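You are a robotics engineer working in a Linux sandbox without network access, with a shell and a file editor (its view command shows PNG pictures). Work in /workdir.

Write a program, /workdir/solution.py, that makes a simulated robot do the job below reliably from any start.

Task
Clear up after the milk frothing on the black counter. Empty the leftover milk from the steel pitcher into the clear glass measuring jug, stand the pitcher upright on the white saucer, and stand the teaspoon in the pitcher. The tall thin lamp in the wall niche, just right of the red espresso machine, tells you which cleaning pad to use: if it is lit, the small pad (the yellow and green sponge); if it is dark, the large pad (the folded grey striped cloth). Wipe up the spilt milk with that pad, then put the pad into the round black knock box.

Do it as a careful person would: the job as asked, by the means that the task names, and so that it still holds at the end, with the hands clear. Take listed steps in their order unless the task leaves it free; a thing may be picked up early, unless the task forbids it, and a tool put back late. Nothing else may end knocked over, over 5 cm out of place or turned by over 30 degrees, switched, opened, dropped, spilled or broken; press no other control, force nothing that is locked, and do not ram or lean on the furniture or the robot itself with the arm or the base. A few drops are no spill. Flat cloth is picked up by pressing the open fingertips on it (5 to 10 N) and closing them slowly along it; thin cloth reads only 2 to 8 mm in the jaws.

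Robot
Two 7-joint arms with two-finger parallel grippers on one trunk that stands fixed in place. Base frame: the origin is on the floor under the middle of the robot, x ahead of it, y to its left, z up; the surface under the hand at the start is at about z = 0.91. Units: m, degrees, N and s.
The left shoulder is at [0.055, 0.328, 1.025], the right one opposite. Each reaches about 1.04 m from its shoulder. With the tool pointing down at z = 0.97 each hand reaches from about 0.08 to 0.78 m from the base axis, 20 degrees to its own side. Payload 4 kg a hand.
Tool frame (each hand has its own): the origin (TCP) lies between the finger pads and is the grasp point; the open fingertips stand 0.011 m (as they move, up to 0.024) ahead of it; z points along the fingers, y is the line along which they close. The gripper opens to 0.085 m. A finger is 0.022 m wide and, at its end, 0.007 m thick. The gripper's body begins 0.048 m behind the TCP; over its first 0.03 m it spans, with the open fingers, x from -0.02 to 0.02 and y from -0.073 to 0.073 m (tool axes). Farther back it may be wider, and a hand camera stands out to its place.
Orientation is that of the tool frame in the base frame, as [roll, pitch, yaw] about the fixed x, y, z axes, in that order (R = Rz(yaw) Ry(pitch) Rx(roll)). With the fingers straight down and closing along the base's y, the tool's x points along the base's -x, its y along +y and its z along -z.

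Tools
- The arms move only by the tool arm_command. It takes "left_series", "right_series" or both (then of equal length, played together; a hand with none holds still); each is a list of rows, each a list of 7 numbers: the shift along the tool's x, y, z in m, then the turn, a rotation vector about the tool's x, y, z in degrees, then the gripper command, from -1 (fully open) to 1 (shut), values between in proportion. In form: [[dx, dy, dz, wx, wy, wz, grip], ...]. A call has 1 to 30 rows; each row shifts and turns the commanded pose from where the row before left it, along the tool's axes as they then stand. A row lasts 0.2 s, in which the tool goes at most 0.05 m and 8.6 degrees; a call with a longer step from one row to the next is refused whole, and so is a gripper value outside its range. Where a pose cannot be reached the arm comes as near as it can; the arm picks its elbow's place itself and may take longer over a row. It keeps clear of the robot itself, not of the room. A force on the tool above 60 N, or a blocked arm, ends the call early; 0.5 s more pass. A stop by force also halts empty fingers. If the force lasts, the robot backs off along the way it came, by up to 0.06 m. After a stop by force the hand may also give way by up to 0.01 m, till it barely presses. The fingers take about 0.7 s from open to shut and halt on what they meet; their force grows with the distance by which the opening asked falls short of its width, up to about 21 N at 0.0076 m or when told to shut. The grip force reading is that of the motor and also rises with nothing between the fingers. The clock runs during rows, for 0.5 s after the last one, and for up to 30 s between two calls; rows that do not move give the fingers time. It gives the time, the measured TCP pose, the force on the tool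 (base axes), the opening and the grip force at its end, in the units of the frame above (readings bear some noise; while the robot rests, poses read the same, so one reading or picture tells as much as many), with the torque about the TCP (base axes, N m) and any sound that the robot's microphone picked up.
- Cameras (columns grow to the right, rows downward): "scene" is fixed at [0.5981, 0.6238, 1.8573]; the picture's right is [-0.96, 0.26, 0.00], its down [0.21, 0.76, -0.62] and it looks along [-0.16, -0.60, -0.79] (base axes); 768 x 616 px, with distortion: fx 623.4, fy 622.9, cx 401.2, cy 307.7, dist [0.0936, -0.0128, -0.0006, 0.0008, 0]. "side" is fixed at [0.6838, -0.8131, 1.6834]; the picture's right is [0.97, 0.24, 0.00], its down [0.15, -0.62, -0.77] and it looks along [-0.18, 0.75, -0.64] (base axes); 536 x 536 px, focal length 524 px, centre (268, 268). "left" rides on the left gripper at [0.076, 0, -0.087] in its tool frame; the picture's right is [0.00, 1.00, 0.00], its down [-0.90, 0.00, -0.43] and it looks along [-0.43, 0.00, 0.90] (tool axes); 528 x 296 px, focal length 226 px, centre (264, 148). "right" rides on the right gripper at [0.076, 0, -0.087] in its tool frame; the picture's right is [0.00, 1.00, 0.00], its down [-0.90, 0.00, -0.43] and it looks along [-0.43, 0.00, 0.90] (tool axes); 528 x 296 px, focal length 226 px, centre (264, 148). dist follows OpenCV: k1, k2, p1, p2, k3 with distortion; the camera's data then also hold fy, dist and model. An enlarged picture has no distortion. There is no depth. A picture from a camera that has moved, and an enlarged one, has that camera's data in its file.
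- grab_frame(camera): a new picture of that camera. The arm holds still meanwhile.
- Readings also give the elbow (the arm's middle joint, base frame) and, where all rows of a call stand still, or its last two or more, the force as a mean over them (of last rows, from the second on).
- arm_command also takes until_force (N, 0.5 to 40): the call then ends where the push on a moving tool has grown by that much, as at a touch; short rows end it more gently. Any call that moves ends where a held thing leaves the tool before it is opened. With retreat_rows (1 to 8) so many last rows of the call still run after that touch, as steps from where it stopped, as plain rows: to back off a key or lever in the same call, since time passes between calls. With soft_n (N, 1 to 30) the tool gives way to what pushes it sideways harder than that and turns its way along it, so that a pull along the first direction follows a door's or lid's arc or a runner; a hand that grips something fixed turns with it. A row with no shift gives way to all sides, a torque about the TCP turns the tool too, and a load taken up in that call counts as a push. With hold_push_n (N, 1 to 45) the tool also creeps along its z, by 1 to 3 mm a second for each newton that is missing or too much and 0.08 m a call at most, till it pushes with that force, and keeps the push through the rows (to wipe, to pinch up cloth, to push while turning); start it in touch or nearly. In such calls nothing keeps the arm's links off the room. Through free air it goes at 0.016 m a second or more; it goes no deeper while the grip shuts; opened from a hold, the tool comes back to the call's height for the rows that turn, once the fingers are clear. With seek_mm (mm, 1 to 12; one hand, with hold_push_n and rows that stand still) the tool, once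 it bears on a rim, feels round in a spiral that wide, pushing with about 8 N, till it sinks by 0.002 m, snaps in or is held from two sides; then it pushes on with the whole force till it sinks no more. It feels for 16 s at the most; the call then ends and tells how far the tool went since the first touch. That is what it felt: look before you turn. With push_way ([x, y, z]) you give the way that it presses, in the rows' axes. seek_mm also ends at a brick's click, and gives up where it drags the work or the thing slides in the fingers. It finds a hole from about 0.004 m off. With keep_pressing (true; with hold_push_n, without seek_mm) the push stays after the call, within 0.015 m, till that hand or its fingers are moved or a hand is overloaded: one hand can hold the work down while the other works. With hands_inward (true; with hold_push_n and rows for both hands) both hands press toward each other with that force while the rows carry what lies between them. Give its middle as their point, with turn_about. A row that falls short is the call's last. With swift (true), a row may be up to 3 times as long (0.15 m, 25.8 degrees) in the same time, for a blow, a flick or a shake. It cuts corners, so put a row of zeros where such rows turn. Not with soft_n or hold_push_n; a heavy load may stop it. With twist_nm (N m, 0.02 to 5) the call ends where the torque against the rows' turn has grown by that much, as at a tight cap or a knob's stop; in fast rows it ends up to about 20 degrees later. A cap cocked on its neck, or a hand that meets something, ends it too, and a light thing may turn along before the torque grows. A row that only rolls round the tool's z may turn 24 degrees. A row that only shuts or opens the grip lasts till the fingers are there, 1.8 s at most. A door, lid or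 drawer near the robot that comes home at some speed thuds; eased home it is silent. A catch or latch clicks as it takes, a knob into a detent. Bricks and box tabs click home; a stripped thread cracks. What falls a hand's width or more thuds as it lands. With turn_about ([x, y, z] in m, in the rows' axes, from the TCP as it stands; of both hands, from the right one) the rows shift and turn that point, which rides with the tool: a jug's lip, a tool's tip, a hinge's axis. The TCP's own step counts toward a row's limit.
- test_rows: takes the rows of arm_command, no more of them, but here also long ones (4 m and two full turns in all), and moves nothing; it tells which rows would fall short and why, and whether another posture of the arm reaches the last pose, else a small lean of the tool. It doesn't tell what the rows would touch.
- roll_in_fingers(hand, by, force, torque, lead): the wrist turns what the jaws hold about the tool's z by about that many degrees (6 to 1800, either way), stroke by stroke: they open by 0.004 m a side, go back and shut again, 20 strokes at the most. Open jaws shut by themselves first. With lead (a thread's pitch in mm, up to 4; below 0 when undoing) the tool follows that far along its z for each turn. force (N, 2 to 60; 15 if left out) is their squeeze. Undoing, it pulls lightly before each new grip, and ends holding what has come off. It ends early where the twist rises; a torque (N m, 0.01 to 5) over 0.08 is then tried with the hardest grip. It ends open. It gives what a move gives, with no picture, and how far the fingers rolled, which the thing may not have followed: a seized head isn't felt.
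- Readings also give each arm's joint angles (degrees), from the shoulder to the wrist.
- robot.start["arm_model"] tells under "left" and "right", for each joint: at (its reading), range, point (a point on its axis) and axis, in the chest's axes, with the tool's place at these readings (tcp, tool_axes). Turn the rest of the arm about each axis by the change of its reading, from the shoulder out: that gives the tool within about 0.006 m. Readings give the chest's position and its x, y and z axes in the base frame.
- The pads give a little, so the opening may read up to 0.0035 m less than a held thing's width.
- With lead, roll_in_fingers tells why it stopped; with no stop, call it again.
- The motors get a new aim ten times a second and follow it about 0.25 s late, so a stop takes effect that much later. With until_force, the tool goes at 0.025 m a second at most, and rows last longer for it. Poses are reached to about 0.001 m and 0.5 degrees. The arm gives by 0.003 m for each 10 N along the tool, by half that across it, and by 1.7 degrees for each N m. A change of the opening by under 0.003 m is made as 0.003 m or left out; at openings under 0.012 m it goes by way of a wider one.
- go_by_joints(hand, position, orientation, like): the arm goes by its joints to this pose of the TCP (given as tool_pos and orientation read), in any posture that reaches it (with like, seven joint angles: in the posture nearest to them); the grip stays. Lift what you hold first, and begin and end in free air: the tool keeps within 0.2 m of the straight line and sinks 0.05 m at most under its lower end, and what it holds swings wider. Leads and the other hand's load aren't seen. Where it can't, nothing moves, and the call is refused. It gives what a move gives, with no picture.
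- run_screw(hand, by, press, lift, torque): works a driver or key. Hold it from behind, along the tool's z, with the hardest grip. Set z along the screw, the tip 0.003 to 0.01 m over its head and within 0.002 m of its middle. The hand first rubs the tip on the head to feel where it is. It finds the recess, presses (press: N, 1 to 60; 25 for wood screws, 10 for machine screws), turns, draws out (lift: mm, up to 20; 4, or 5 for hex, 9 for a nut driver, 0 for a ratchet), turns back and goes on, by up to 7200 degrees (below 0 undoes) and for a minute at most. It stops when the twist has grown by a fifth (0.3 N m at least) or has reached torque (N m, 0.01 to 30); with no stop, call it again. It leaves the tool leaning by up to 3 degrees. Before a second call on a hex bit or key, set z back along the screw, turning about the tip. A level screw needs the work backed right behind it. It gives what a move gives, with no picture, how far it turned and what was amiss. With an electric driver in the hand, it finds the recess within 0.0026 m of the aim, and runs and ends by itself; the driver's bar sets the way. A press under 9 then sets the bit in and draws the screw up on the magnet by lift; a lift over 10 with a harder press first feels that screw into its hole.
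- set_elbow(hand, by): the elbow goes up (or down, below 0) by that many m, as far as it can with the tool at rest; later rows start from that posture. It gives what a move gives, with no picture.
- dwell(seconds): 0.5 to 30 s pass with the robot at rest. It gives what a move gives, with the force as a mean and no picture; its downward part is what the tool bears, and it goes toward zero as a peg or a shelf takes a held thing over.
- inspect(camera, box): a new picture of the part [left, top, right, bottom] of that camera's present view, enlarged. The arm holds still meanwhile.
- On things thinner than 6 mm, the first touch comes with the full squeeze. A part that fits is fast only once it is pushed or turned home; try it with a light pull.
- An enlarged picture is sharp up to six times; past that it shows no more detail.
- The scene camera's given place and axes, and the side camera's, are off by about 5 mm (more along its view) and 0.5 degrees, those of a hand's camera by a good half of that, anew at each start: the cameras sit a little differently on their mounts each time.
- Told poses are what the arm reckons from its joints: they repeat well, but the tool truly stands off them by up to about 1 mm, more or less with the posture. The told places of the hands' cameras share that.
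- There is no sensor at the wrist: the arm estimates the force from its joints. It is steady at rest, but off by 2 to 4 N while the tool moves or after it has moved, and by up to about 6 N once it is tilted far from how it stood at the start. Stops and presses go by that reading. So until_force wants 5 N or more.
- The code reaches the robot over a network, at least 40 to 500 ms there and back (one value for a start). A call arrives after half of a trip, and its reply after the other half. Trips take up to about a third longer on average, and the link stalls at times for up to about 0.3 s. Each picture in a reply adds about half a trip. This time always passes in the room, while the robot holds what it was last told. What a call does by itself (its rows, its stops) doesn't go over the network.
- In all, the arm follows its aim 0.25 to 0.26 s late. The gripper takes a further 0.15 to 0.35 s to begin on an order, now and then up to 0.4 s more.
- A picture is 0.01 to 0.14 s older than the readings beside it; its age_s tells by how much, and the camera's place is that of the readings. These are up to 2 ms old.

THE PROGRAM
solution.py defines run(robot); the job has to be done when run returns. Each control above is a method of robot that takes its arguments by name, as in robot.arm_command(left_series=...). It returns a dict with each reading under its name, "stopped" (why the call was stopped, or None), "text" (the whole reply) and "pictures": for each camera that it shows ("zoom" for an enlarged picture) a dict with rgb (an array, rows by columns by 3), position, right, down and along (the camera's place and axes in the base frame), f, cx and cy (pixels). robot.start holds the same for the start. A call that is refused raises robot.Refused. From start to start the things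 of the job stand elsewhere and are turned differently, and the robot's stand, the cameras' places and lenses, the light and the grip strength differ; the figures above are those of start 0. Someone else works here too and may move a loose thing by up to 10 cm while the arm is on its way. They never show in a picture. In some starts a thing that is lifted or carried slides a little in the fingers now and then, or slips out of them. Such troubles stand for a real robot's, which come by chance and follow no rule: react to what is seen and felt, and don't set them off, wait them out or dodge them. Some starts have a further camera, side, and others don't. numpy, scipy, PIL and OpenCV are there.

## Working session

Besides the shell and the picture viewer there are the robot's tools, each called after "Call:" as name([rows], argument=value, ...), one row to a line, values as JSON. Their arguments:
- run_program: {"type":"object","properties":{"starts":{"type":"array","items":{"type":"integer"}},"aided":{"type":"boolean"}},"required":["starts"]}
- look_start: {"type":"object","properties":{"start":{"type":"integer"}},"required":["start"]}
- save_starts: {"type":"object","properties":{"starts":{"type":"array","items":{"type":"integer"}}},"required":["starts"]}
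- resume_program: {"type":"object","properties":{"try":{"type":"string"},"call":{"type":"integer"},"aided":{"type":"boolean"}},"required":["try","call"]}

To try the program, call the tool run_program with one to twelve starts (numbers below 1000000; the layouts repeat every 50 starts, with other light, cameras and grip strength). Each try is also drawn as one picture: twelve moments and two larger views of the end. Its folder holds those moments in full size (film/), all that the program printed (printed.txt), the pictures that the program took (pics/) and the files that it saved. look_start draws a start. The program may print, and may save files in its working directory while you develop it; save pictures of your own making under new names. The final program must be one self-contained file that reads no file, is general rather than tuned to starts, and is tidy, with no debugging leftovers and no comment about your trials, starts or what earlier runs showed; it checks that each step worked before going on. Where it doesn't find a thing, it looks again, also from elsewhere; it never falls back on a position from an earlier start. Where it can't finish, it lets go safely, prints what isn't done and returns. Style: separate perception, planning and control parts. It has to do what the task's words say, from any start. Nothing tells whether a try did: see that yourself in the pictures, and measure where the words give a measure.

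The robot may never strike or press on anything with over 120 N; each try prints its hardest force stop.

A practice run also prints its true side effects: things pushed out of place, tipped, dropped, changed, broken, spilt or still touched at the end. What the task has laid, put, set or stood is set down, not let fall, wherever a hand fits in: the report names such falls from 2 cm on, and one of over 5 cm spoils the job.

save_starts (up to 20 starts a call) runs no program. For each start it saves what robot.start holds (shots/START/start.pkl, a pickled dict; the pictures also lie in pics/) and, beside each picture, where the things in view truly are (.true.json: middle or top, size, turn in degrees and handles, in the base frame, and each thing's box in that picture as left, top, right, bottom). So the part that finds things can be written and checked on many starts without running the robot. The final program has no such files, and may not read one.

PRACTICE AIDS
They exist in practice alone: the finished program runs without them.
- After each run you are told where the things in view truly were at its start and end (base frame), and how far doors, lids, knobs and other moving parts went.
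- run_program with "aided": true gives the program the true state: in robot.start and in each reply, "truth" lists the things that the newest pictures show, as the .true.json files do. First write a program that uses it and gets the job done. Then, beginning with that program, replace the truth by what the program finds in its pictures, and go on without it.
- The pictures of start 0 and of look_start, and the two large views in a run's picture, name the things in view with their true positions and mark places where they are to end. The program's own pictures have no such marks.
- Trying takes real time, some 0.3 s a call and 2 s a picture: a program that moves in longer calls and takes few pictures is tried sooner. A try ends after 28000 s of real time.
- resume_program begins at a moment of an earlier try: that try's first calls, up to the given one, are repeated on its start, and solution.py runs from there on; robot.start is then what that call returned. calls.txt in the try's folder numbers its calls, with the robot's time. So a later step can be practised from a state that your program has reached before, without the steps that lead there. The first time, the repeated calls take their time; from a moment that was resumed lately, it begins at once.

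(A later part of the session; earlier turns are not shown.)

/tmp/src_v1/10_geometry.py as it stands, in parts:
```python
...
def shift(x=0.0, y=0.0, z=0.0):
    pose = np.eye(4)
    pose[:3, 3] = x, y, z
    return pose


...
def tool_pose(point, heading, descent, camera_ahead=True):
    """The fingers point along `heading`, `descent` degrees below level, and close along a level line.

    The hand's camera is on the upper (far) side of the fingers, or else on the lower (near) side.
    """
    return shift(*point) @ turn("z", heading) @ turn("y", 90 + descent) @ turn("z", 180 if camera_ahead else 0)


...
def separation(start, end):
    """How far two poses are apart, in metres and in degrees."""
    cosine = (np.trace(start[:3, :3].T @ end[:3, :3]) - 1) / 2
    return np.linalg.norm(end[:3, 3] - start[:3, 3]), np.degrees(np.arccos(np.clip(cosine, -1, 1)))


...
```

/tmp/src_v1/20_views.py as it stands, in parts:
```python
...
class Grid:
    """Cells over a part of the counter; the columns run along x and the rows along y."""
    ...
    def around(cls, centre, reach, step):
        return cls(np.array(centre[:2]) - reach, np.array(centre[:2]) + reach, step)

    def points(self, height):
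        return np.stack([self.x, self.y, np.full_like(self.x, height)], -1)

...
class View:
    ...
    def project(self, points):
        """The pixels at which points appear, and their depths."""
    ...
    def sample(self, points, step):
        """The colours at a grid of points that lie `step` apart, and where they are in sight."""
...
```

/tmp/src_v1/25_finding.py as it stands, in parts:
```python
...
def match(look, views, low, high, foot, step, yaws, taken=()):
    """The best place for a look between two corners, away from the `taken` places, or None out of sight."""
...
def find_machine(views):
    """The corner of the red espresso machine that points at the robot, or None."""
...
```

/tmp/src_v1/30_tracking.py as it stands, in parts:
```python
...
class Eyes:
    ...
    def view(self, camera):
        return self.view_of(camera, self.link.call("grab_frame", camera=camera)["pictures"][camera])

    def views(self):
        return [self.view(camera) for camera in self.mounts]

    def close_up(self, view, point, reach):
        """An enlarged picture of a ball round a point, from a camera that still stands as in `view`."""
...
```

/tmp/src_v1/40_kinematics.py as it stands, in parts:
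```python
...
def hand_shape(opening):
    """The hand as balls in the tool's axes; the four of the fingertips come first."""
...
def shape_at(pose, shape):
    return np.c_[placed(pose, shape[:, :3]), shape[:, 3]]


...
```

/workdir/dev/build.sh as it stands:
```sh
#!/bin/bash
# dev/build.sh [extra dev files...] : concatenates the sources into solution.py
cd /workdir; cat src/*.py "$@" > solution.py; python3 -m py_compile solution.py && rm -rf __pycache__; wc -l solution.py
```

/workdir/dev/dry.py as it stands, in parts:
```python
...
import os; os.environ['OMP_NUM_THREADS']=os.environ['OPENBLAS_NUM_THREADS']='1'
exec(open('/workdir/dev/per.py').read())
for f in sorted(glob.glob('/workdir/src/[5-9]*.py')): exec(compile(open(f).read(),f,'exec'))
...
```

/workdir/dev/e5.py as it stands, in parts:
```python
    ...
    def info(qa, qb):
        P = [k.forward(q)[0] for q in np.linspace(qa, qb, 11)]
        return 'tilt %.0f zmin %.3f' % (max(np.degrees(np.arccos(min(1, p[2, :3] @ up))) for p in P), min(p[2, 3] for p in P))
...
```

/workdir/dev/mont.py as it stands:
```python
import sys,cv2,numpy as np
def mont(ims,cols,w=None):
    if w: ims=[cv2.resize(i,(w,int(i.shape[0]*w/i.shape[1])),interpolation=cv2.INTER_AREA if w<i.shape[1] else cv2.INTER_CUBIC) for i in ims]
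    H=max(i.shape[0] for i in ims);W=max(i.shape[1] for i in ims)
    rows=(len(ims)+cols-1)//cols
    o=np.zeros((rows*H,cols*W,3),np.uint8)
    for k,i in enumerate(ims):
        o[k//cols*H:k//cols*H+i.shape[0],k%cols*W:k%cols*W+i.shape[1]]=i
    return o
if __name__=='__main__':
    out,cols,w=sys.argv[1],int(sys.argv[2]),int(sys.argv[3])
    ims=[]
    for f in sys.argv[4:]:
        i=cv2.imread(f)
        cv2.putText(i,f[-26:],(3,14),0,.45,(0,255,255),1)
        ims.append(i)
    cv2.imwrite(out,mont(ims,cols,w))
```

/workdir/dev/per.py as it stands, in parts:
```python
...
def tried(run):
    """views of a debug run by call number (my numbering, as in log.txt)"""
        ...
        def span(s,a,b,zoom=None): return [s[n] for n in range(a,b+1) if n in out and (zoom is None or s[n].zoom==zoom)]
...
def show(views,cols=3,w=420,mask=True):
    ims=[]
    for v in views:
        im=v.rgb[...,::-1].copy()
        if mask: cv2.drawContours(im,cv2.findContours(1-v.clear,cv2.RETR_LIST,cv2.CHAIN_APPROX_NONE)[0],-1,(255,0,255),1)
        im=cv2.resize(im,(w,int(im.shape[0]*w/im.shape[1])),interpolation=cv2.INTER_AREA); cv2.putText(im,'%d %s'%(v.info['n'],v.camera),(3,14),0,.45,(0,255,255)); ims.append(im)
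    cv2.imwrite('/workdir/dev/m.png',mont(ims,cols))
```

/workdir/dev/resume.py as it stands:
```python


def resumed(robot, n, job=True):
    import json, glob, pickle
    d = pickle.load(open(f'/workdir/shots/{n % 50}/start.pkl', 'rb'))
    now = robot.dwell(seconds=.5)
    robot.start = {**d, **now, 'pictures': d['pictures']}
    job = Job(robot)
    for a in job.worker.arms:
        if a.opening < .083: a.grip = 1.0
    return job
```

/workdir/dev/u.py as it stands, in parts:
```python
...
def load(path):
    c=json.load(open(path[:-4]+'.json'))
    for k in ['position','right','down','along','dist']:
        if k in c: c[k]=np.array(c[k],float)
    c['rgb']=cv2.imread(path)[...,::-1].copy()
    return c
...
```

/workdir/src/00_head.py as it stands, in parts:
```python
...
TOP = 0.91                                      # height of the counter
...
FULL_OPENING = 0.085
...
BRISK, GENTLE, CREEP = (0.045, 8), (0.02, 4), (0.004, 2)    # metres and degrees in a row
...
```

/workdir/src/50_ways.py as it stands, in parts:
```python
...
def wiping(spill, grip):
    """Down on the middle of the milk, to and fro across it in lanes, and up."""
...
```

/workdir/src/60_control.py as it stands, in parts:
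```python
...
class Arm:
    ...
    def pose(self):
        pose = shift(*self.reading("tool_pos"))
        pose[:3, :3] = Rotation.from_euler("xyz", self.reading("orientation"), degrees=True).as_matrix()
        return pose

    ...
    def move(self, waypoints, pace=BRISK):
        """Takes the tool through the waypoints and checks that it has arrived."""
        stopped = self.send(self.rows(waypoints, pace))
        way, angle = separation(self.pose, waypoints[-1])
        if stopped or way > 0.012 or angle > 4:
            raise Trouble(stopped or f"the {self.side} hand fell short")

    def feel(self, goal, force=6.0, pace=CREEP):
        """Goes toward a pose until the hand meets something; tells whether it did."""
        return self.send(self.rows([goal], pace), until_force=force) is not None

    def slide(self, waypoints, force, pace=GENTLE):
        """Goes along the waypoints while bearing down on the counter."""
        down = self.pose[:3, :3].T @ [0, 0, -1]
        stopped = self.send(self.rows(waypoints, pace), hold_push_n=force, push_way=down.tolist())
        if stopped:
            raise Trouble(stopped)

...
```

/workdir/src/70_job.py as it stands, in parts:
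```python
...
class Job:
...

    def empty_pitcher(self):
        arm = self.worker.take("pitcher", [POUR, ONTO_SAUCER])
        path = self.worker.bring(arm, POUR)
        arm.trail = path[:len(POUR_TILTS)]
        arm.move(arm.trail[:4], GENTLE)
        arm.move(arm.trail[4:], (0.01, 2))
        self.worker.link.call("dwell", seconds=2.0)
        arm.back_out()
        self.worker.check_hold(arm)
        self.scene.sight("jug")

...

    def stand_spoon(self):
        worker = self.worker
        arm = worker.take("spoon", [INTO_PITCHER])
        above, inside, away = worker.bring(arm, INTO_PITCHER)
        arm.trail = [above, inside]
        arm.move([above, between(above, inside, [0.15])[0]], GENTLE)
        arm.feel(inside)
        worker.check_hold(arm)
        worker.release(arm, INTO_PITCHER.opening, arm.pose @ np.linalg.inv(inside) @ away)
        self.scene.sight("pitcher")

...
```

```bash
cd /workdir && sed -n 58,72p runs/024_start8/log.txt | cut -c1-330; tail -12 runs/024_start8/printed.txt | cut -c1-600; python3 - <<'E'
import pickle
for s in (7,):
    d=pickle.load(open(f'runs/024_start{s}/views.pkl','rb'))
    T=d[-1]['truth']
    for k,x in T.items():
        if k not in('milk pitcher','measuring jug','saucer','teaspoon','sponge','bar cloth','knock box'): print({k:v for k,v in x.items() if k not in('box','corners')})
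E
```

```text
STEP stand_pitcher #71
  PLAN right cost 0.81/0.00 hd 46 dsc 10 cam 1.0 [ 0.616 -0.381  0.998] [-74  48 -60 104 -62  43 120]
#72 135/572 go_ r   [0.7875, -0.7663, 1.1289] F [-0.5, 1.8, -1.7] o 0.0055 24.8 [1, -1, 2, 0, -1, 1, 0]  
#73 138/584 go_ r   [0.4518, -1.0726, 1.1986] F [-1.5, 2.7, -1.0] o 0.0055 25.5 [2, -2, 6, 0, 1, 3, -5]  
#74 141/592 go_ r   [0.6625, -0.7462, 1.0812] F [-1.0, 1.7, 0.4] o 0.0 21.1 [0, 0, -1, 0, 4, -1, -4] stopped (right hand): the held thing left the tool; the commanded pose is now the measured one 
TROUBLE stopped (right hand): the held thing left the tool; the commanded pose is now the measured one
#75 143/596 arm r 3  [0.6625, -0.746, 1.0813] F [-0.7, 1.6, 0.0] o 0.0259 0.1   
#76 145/602 arm r 3  [0.6625, -0.746, 1.0813] F [-0.6, 1.6, 0.0] o 0.0852 0.0   
  PLAN right cost 0.35/0.00 hd 15 dsc 45 cam 0.7 [ 0.4  -0.37  1.33] [-37 -18   0  85 -34  83  47]
#77 149/613 go_ r   [0.4, -0.3702, 1.3302] F [0.0, 0.9, 0.1] o 0.0852 0.1 [2, 0, 1, 0, 1, -1, -1]  
  SIGHT #82-88 pitcher NONE
  PLAN left cost 0.31/0.00 hd 0 dsc 55 cam 0.6 [0.395 0.25  1.131] [-26 -23 -30 115 -11  51  -1]
#89 164/670 go_ l   [0.3946, 0.2497, 1.1313] F [3.0, 2.3, -1.3] o 0.0852 0.0 [1, 0, 1, 0, 1, 0, 0]  
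  SIGHT #90-95 pitcher NONE
  PLAN left cost 0.26/0.00 hd -15 dsc 45 cam 0.7 [0.4  0.37 1.33] [-37 -18   0  85 -34  83  47]
stand_pitcher: stopped (right hand): the held thing left the tool; the commanded pose is now the measured one
stand_pitcher: the pitcher is not to be seen
stand_pitcher: the pitcher is not to be seen
stand_pitcher: the pitcher is not to be seen
stand_pitcher: the pitcher is not to be seen
Not done: stand the pitcher on the saucer; stand the teaspoon in the pitcher; wipe up the spilt milk; put the pad into the knock box
{'name': 'right steam arm', 'centre': [0.76, 0.584, 1.205], 'handles': [[0.753, 0.563, 1.21]], 'moves': 'turns', 'axis': [0.0, 0.0, -1.0], 'pivot': [0.784, 0.647, 1.286], 'now': 3.6, 'shut_open': [0.0, 100.0]}
{'name': 'right steam knob', 'centre': [0.711, 0.638, 1.346], 'handles': [[0.704, 0.637, 1.346]], 'moves': 'turns', 'axis': [-0.99, -0.12, 0.0], 'pivot': [0.725, 0.64, 1.346], 'now': -0.0, 'shut_open': [0.0, 120.0]}
{'name': 'tamper', 'centre': [0.954, 0.333, 0.958], 'size': [0.057, 0.057, 0.096], 'yaw': -90.0, 'tilt': 0, 'foot_top_z': [0.91, 1.006]}
{'name': 'tasting glass', 'centre': [0.958, 0.178, 0.94], 'size': [0.051, 0.05, 0.06], 'yaw': -90.0, 'tilt': 0, 'foot_top_z': [0.91, 0.97]}
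{'name': 'wall television button', 'centre': [0.807, -0.549, 1.431], 'handles': [[0.805, -0.548, 1.431]], 'moves': 'slides', 'axis': [0.99, -0.13, 0.0], 'now': -0.0, 'shut_open': [0.0, 0.002]}
{'name': 'portafilter', 'centre': [0.737, 0.848, 1.211], 'size': [0.071, 0.207, 0.053], 'yaw': -83.0, 'tilt': 180, 'foot_top_z': [1.184, 1.237]}
{'name': 'right flush button', 'centre': [0.705, 0.808, 1.355], 'handles': [[0.702, 0.807, 1.355]], 'moves': 'slides', 'axis': [0.99, 0.12, 0.0], 'now': -0.0, 'shut_open': [0.0, 0.002]}
{'name': 'right double shot button', 'centre': [0.7, 0.843, 1.355], 'handles': [[0.698, 0.843, 1.355]], 'moves': 'slides', 'axis': [0.99, 0.12, 0.0], 'now': -0.0, 'shut_open': [0.0, 0.002]}
```

```bash
cd /workdir && grep -n -A12 "STEP bin_pad" runs/024_start7/log.txt | cut -c1-240; cat > /tmp/a.py <<'E'
exec(open('/workdir/dev/per.py').read())
V=tried('024_start7')
vs=V.span(1,9)
print([(v.info['n'],v.camera,v.zoom) for v in vs])
print(find_machine([vs[0]]))
ims=[]
P=np.array([(.784,.647,1.286),(.753,.563,1.21),(.736,.521,1.124)])
for v in vs:
    if v.zoom or v.camera=='right': continue
    px=v.project(P)[0]; im=v.rgb[...,::-1].copy(); c=px[1]; r=max(40,int(1.3*np.abs(px-c).max()))
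    M=np.array([[200/r,0,200-c[0]*200/r],[0,200/r,200-c[1]*200/r]]); im=cv2.warpAffine(im,M,(400,400),flags=cv2.INTER_CUBIC)
    for p in px: cv2.circle(im,np.int32((p-c)*200/r+200).tolist(),4,(0,255,0),1)
    ims.append(im)
cv2.imwrite('/workdir/dev/m.png',mont(ims,4))
E
python3 /tmp/a.py
```

```text
107:STEP bin_pad #139
108-  PLAN left cost 1.96/0.95 hd -49 dsc 46 cam 0.7 [0.72  0.487 1.036] [-29  45   0  37 -43  88  93]
109-#140 249/1139 go_ l   [0.731, 0.467, 1.144] F [-0.2, -2.9, -1.1] o 0.0316 8.8 [-1, 0, -2, 0, 2, -1, 0]  
110-  SIGHT #141-146 knock box 0.712 0.505 28 s0.52 err -1 -0 -3
111-  HOLD sponge centre in own axes [ 3. -1. 10.] [[35, -34, -2], [48, -30, 24], [37, 29, 26], [-35, 29, 0]]
112-#147 254/1177 arm l 4  [0.7275, 0.4697, 1.1223] F [-0.5, -2.3, -0.4] o 0.0316 9.0   
113-#148 256/1188 arm l 25 {'until_force': 6.0} [0.7255, 0.4705, 1.1114] F [-2.2, -4.3, -0.8] o 0.0316 8.6  stopped in row 6 (left hand): the force on the tool changed by as much as was asked; the commanded pose now lies on the row's line, 
114-  HOLD sponge centre in own axes [ 4. -2. 10.] [[35, -34, -3], [49, -31, 24], [37, 29, 26], [-35, 29, 1]]
115-#149 259/1201 arm l 5  [0.7268, 0.4664, 1.1112] F [-4.2, -9.2, -0.9] o 0.0703 0.0   ['heard: thud']
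116-#150 260/1203 arm l 4  [0.7289, 0.4719, 1.1446] F [-0.8, -1.1, -0.6] o 0.0708 0.0   
117-#151 262/1206 arm l 3  [0.7289, 0.4716, 1.1447] F [-0.8, -1.1, -0.5] o 0.0852 0.1   
118-  PLAN left cost 0.32/0.00 hd -15 dsc 45 cam 0.7 [0.4  0.37 1.33] [-37 -18   0  85 -34  83  47]
119-#152 266/1214 go_ l   [0.3999, 0.3699, 1.3307] F [0.2, -2.4, -0.8] o 0.0852 0.0 [2, 0, 1, 0, 1, 0, -1]  
[(3, 'left', False), (4, 'left', True), (8, 'scene', False), (9, 'right', False)]
[0.736 0.628]
```

View /workdir/dev/m.png

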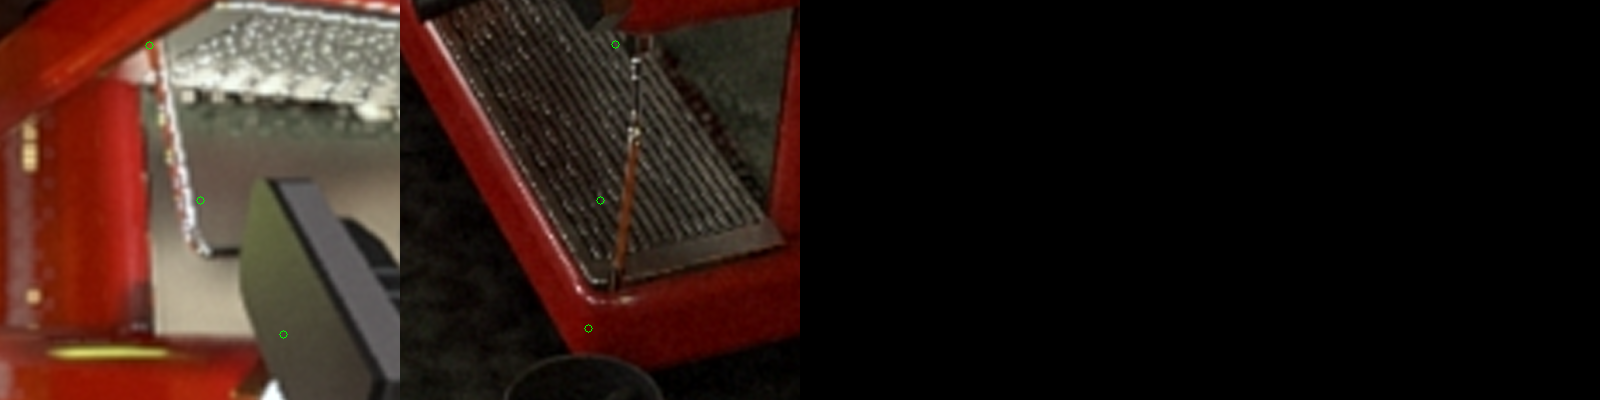

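```bash
cd /workdir && cat > /tmp/a.py <<'E'
exec(open('/workdir/dev/per.py').read())
V=tried('024_start7')
P=np.array([(.784,.647,1.286),(.753,.563,1.21),(.736,.521,1.124)])
ims=[]
for v in V.span(3,400):
    px,dp=v.project(P)
    if not ((px[1:]>5)&(px[1:]<v.size-5)).all() or dp.min()<.1: continue
    sc=v.focal[0]/dp[1]
    print(v.info['n'],v.camera,v.zoom,int(sc),v.pose[:3,3].round(2),end=' | ')
print()
import sys
for n in eval(sys.argv[1]):
    v=V[n]; px=v.project(P)[0]; im=v.rgb[...,::-1].copy(); c=px[1]; r=max(30,int(1.3*np.abs(px-c).max()))
    M=np.array([[200/r,0,200-c[0]*200/r],[0,200/r,200-c[1]*200/r]]); im=cv2.warpAffine(im,M,(400,400),flags=cv2.INTER_CUBIC)
    for p in px: cv2.circle(im,np.int32((p-c)*200/r+200).tolist(),4,(0,255,0),1)
    ims.append(im)
if ims: cv2.imwrite('/workdir/dev/m.png',mont(ims,4))
E
python3 /tmp/a.py "[]" | cut -c1-1500
```

```text
3 left False 442 [0.35 0.22 1.29] | 4 left True 1176 [0.35 0.22 1.29] | 8 scene False 358 [ 0.4  -0.7   2.04] | 10 left False 702 [0.39 0.37 1.44] | 11 side False 763 [0.62 1.01 1.79] | 12 left False 699 [0.39 0.37 1.45] | 14 scene False 358 [ 0.4  -0.71  2.05] | 15 side False 762 [0.62 1.01 1.79] | 17 left False 699 [0.39 0.37 1.45] | 19 scene False 358 [ 0.4  -0.71  2.05] | 20 side False 762 [0.62 1.01 1.79] | 33 left False 699 [0.39 0.37 1.45] | 35 scene False 358 [ 0.4  -0.71  2.05] | 36 side False 762 [0.62 1.01 1.79] | 45 left False 699 [0.39 0.37 1.45] | 47 scene False 358 [ 0.4  -0.71  2.05] | 48 side False 762 [0.62 1.01 1.79] | 55 left False 698 [0.39 0.37 1.45] | 57 scene False 358 [ 0.4  -0.71  2.05] | 58 side False 762 [0.62 1.01 1.79] | 69 left False 699 [0.39 0.37 1.45] | 71 scene False 358 [ 0.4  -0.71  2.05] | 72 side False 762 [0.62 1.01 1.79] | 77 left False 699 [0.39 0.37 1.45]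 | 79 scene False 358 [ 0.4  -0.71  2.05] | 80 side False 762 [0.62 1.01 1.79] | 93 left False 699 [0.39 0.37 1.45] | 95 scene False 358 [ 0.4  -0.71  2.05] | 96 side False 762 [0.62 1.01 1.79] | 105 left False 699 [0.39 0.37 1.45] | 107 scene False 358 [ 0.4  -0.71  2.05] | 108 side False 762 [0.62 1.01 1.79] | 112 left False 699 [0.39 0.37 1.45] | 114 scene False 358 [ 0.4  -0.71  2.05] | 115 side False 762 [0.62 1.01 1.79] | 119 scene False 358 [ 0.4  -0.71  2.05] | 120 side False 762 [0.62 1.01 1.79] | 135 scene False 358 [ 0.4  -0.71  2.05] | 136 side False 762 [0.62 1.01 1.79] 
```

```bash
cd /workdir && python3 /tmp/a.py "[4,10,11,8]" >/dev/null
```

```text
(no output)
```

View /workdir/dev/m.png

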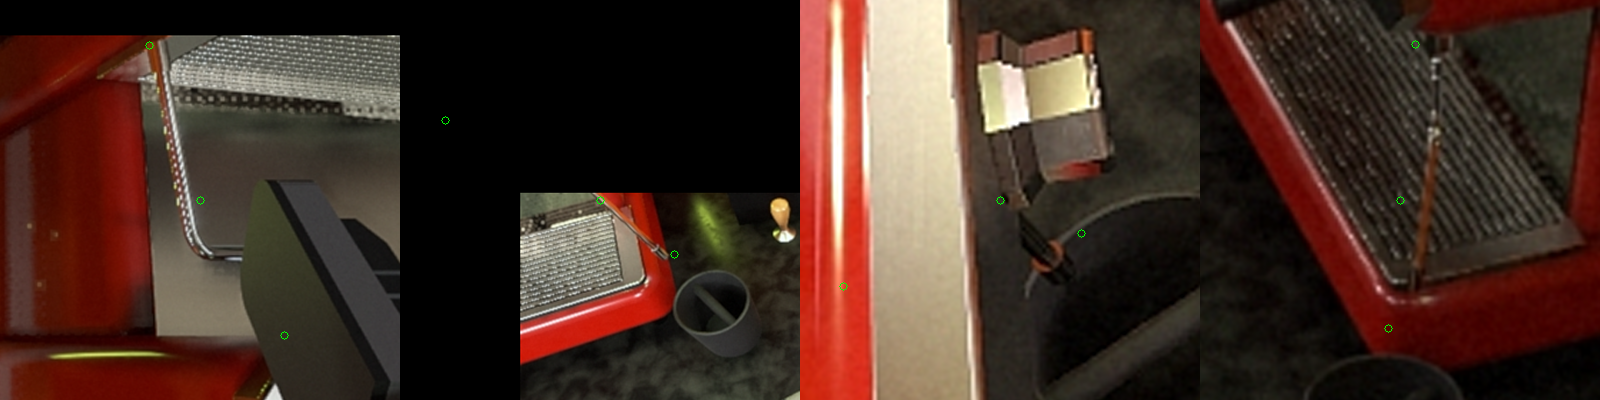

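```bash
cd /workdir && cat > /tmp/a.py <<'E'
exec(open('/workdir/dev/per.py').read())
from scipy.optimize import least_squares
V=tried('024_start7')
P=np.array([(.784,.647,1.286),(.753,.563,1.21),(.736,.521,1.124)])
def back(n,q):
    v=V[n]; px=v.project(P)[0]; c=px[1]; r=max(30,int(1.3*np.abs(px-c).max())); return v,(np.array(q)-200)*r/200+c
for name,obs in (('tip',[(10,(266,256)),(8,(215,290)),(11,(268,280))]),('tip2',[(10,(266,256)),(8,(215,290))]),('bend',[(4,(205,252)),(8,(235,135))]),('bend2',[(4,(205,252)),(8,(235,55))])):
    O=[back(*o) for o in obs]; s=least_squares(lambda x:np.concatenate([v.project(x)[0]-p for v,p in O]),P[1]); print(name,s.x,np.abs(s.fun).max())
print(V[141].info['arms']['left'][0][:3,3])
T=tool_pose((0.7255,0.4705,1.1114),-49,46)
print(shape_at(T,hand_shape(.03)).round(3)[[4,5,6,7,8,9,10,11,12,13,15,16]])
E
python3 /tmp/a.py
```

```text
tip [0.7452 0.5398 1.1215] 7.354021159452287
tip2 [0.7543 0.5422 1.1168] 7.799217748493106
bend [0.7915 0.5961 1.236 ] 1.322359834911282
bend2 [0.8292 0.6327 1.2356] 15.62180014093461
[0.731 0.467 1.144]
[[0.691 0.466 1.132 0.019]
 [0.734 0.505 1.132 0.019]
 [0.653 0.48  1.168 0.02 ]
 [0.727 0.543 1.168 0.02 ]
 [0.678 0.498 1.165 0.023]
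 [0.705 0.522 1.165 0.023]
 [0.663 0.503 1.259 0.026]
 [0.702 0.537 1.259 0.026]
 [0.717 0.481 1.238 0.026]
 [0.661 0.545 1.159 0.024]
 [0.669 0.536 1.201 0.041]
 [0.65  0.557 1.23  0.041]]
```

```bash
cd /workdir && cat >> dev/per.py <<'E'
def steps_of(run):
    """step name -> (first call, last call, list of (a,b,text) sights)"""
    import re
    out={}; cur=None
    for l in open(f'/workdir/runs/{run}/log.txt'):
        if l.startswith('STEP'):
            n=int(l.split('#')[1])
            if cur: out[cur][1]=n
            cur=l.split()[1]; out[cur]=[n+1,9999,[]]
        m=re.match(r'  SIGHT #(\d+)-(\d+) (.*)',l)
        if m: out[cur][2].append((int(m[1]),int(m[2]),m[3]))
    return out
E
cat > /tmp/a.py <<'E'
exec(open('/workdir/dev/per.py').read())
def crop(v,p,r,w=150):
    c,d=v.project(p); h=v.focal[0]*r/d; M=np.array([[w/2/h,0,w/2-c[0]*w/2/h],[0,w/2/h,w/2-c[1]*w/2/h]]); return cv2.warpAffine(v.rgb[...,::-1].copy(),M,(w,w),flags=cv2.INTER_AREA)
ims=[]
for s in (0,1,2,3,6,9,12,21):
    V=tried(f'024_start{s}'); S=steps_of(f'024_start{s}'); row=[]
    for step,name,h,r in (('empty_pitcher','jug',.04,.09),('stand_spoon','pitcher',.09,.08),('wipe_up',None,0,.09),('bin_pad','knock box',.09,.09)):
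        a,b=S[step][2][-1][:2] if name else (S[step][1]-3,S[step][1])
        vs=V.span(a,b,True); info=vs[0].info
        p=(info['things'][name][0] if name else np.r_[info['spill'].mean(0),TOP])+(0,0,h)
        row+=([crop(v,p,r,130) for v in vs]+[np.zeros((130,130,3),np.uint8)]*3)[:3]
    ims+=row
cv2.imwrite('/workdir/dev/m.png',mont(ims,12))
E
python3 /tmp/a.py
```

```text
(no output)
```

View /workdir/dev/m.png

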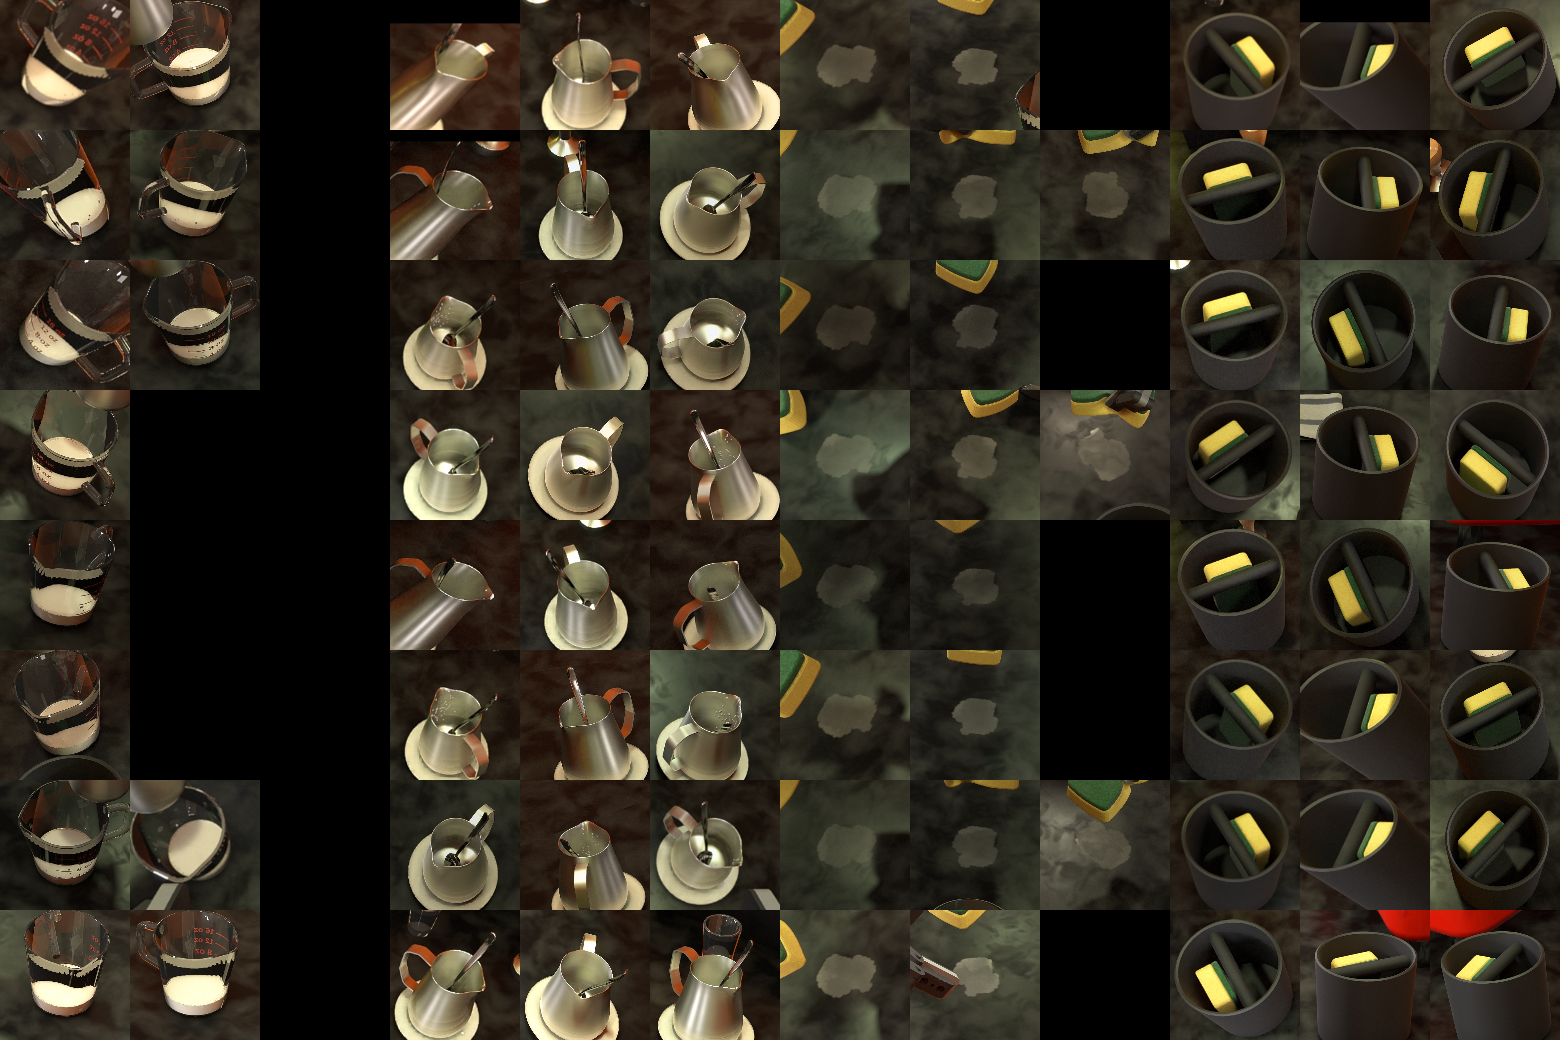

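```bash
cd /workdir && grep -A22 "STEP wipe_up" runs/024_start2/log.txt | cut -c1-200 | tail -12; grep -B12 "STEP bin_pad" runs/024_start2/log.txt | cut -c1-160 | grep -v HOLD; tail -32 runs/024_start2/calls.txt | cut -c1-90 | head -14; ls dev
```

```text
  PLAN left cost 0.33/0.00 hd -15 dsc 45 cam 0.7 [0.4  0.37 1.33] [-37 -18   0  85 -34  83  47]
#217 448/1543 go_ l   [0.3999, 0.3699, 1.3303] F [-1.4, -1.6, -1.6] o 0.0852 0.1 [4, 0, 2, 0, 2, -1, -1]  
  PLAN left cost 0.94/0.40 hd -91 dsc 45 cam -0.7 [0.507 0.146 0.938] [ -8  26   0  95 -46  75 -62]
#226 463/1588 go_ l   [0.5068, 0.1737, 1.026] F [0.2, 1.0, 0.8] o 0.0852 0.0 [0, 0, 1, 0, 0, 0, 0]  
  SIGHT #227-233 sponge 0.506 0.123 90 s0.73 err -1 2 0
#234 471/1610 arm l 3  [0.5069, 0.1738, 1.0264] F [-0.3, 0.8, 1.7] o 0.0852 0.1   
#235 473/1618 arm l 7  [0.5065, 0.1439, 0.9371] F [0.4, 0.5, 1.6] o 0.0852 0.0   
#236 477/1636 arm l 5  [0.5069, 0.145, 0.9399] F [-0.2, 1.0, 6.2] o 0.032 11.8   
  HOLD sponge centre in own axes [-5. -1. 16.] [[-49, -32, 3], [35, -30, 6], [36, 26, 6], [-48, 30, 3]]
#237 480/1659 arm l 8  [0.5059, 0.1439, 1.0446] F [0.4, 0.1, 0.6] o 0.0316 8.7   
  HOLD sponge centre in own axes [-5. -1. 10.] [[-50, -31, 22], [34, -31, 3], [35, 28, 3], [-48, 31, -3]]
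  PLAN left cost 0.19/0.00 hd -105 dsc 45 cam -0.7 [0.406 0.09  0.94 ] [  4  20   0 105 -47  73 -57]
#235 473/1618 arm l 7  [0.5065, 0.1439, 0.9371] F [0.4, 0.5, 1.6] o 0.0852 0.0   
#236 477/1636 arm l 5  [0.5069, 0.145, 0.9399] F [-0.2, 1.0, 6.2] o 0.032 11.8   
#237 480/1659 arm l 8  [0.5059, 0.1439, 1.0446] F [0.4, 0.1, 0.6] o 0.0316 8.7   
  PLAN left cost 0.19/0.00 hd -105 dsc 45 cam -0.7 [0.406 0.09  0.94 ] [  4  20   0 105 -47  73 -57]
#238 482/1673 go_ l   [0.4056, 0.0894, 1.02] F [1.3, 0.3, 1.4] o 0.0316 9.0 [0, 0, 0, 0, 0, 0, 0]  
#239 484/1684 arm l 6  [0.4052, 0.0898, 0.9518] F [0.0, -0.1, 1.6] o 0.0316 8.9   
#240 486/1694 arm l 9 {'until_force': 6.0} [0.4058, 0.0902, 0.944] F [0.2, 1.0, 5.5] o 0.032 10.6  stopped in row 6 (left hand): the force on the tool changed b
#241 493/1726 arm l 27 {'hold_push_n': 6} [0.4058, 0.0905, 0.9415] F [-0.3, 2.2, 6.6] o 0.0325 10.8   
#242 495/1745 arm l 9  [0.4055, 0.089, 1.0779] F [0.2, 1.0, 0.5] o 0.0316 8.8   
STEP bin_pad #248
238 481.9 s go_by_joints
239 484.0 s arm_command
240 486.1 s arm_command
241 492.6 s arm_command
242 495.2 s arm_command
243 495.7 s grab_frame
244 496.4 s grab_frame
245 497.2 s grab_frame
246 497.9 s grab_frame
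247 498.6 s inspect
248 499.3 s inspect
249 502.8 s go_by_joints
250 506.4 s go_by_joints
251 506.9 s grab_frame
build.sh
debug.py
dry.py
dry2.sh
e1.py
e2.py
e3.py
e4.py
e5.py
e6.py
e7.py
exp.sh
exp_head.py
exp_lib.py
fake.py
kin.py
lib0.py
m.png
mont.py
per.py
resume.py
stands.json
u.py
```

```bash
cd /workdir && cat > dev/e8.py <<'E'


def run(robot):
    import pickle
    job = resumed(robot, 2); w = job.worker; arm = w.left
    info = [d for d in pickle.load(open('/workdir/runs/024_start2/views.pkl', 'rb')) if d['n'] == 243][0]
    arm.grip = 1 - 2 * .03 / FULL_OPENING
    grip = info['arms']['left'][2][1]; spill = info['spill']; mid = np.r_[spill.mean(0), TOP]
    print('spill', spill.min(0), spill.max(0), len(spill))
    def look(tag):
        for cam in ('right', 'scene'):
            v = job.eyes.view(cam); z = job.eyes.close_up(v, mid, .07)
            g = Grid.around(mid, .06, .002); rgb, seen = z.sample(g.points(TOP), .002); r = np.hypot(g.x - mid[0], g.y - mid[1])
            print(tag, cam, np.round(255 * rgb[r < .012].mean(0)), np.round(255 * rgb[(r > .045) & (r < .055)].mean(0)), seen.mean().round(2))
    look('first')
    robot.dwell(seconds=30); look('waited')
    opts = list(wiping(spill, grip))
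    best = min(opts, key=lambda o: separation(o.path[-1], arm.pose)[1] + 10 * o.cost)
    above, down, *strokes, lifted = best.path
    print([p[:2, 3].round(3).tolist() for p in strokes])
    for k, f in enumerate((6, 6, 12)):
        arm.move([above, shift(z=0.012) @ down], GENTLE); arm.feel(shift(z=-0.015) @ down)
        sag = shift(z=arm.pose[2, 3] - down[2, 3]); arm.slide([sag @ p for p in strokes], f); arm.move([lifted], GENTLE)
        look('wipe%d' % k)
E
dev/build.sh dev/resume.py dev/e8.py
```

```text
1687 solution.py
```

Call:
resume_program(try="024_start2", call=242, aided=true)

```text
start 2: the program ran to its end; ended at 584 s after 34 calls; force stops 0; side effects: sponge is still touched; picture: runs/025_start2/film.png
truly, at the start (base frame, m): milk pitcher middle [0.314, -0.103, 0.958], turned -149.0 degrees; measuring jug middle [0.57, -0.087, 0.966], turned 0.0 degrees; saucer middle [0.628, -0.397, 0.919], turned 125.0 degrees; teaspoon middle [0.337, -0.384, 0.917], turned -148.0 degrees; sponge middle [0.508, 0.122, 0.926]; knock box middle [0.648, 0.287, 0.97], turned -178.0 degrees; bar cloth middle [0.379, 0.431, 0.913], its own corners [[0.327, 0.475, 0.911], [0.325, 0.469, 0.913], [0.326, 0.468, 0.914], [0.329, 0.472, 0.917]], 28% lying open; right steam arm middle [0.664, 0.583, 1.205], turned to 0.0 degrees (shut 0.0, open 100.0); right steam knob middle [0.611, 0.638, 1.346], turned to -0.0 degrees (shut 0.0, open 120.0); tamper middle [0.854, 0.333, 0.958], turned -90.0 degrees; tasting glass middle [0.858, 0.178, 0.94], turned -90.0 degrees
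truly, at the end (base frame, m): milk pitcher middle [0.619, -0.403, 0.972], turned 31.0 degrees; measuring jug middle [0.57, -0.087, 0.966], turned 0.0 degrees; saucer middle [0.628, -0.397, 0.919], turned 125.0 degrees; teaspoon middle [0.643, -0.409, 0.995], turned 118.0 degrees; sponge middle [0.399, 0.061, 1.056]; knock box middle [0.648, 0.287, 0.97], turned -178.0 degrees; wall television button middle [0.707, -0.549, 1.431], slid to -0.0 (shut 0.0, open 0.002); bar cloth middle [0.379, 0.431, 0.913], its own corners [[0.327, 0.475, 0.911], [0.325, 0.469, 0.913], [0.326, 0.468, 0.914], [0.329, 0.472, 0.917]], 28% lying open; tamper middle [0.822, -0.015, 0.956], turned -90.0 degrees
truly, parts that move: right steam arm turns from 0 (shut) to 100 (open) degrees: 0 at the start, 0 to 0 on the way, 0 at the end; right steam knob turns from 0 (shut) to 120 (open) degrees: -0 at the start, -0 to -0 on the way, -0 at the end; wall television button slides from 0 (shut) to 2 (open) mm: -0 at the start, -0 to -0 on the way, -0 at the end
spill [0.374 0.034] [0.424 0.104] 756
first right [81. 73. 57.] [45. 40. 30.] 0.99
first scene [97. 94. 78.] [120. 114.  94.] 0.37
waited right [42. 37. 28.] [44. 39. 30.] 0.99
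waited scene [91. 88. 76.] [122. 116.  95.] 0.37
[[0.414, 0.03], [0.443, 0.137], [0.42, 0.143], [0.391, 0.037], [0.369, 0.043], [0.397, 0.149], [0.406, 0.09]]
wipe0 right [35. 31. 23.] [37. 32. 24.] 0.99
wipe0 scene [91. 88. 76.] [122. 116.  95.] 0.37
wipe1 right [43. 38. 29.] [45. 40. 30.] 0.99
wipe1 scene [93. 90. 78.] [122. 116.  95.] 0.37
wipe2 right [41. 36. 28.] [43. 38. 29.] 0.99
wipe2 scene [95. 93. 80.] [122. 115.  94.] 0.35
```

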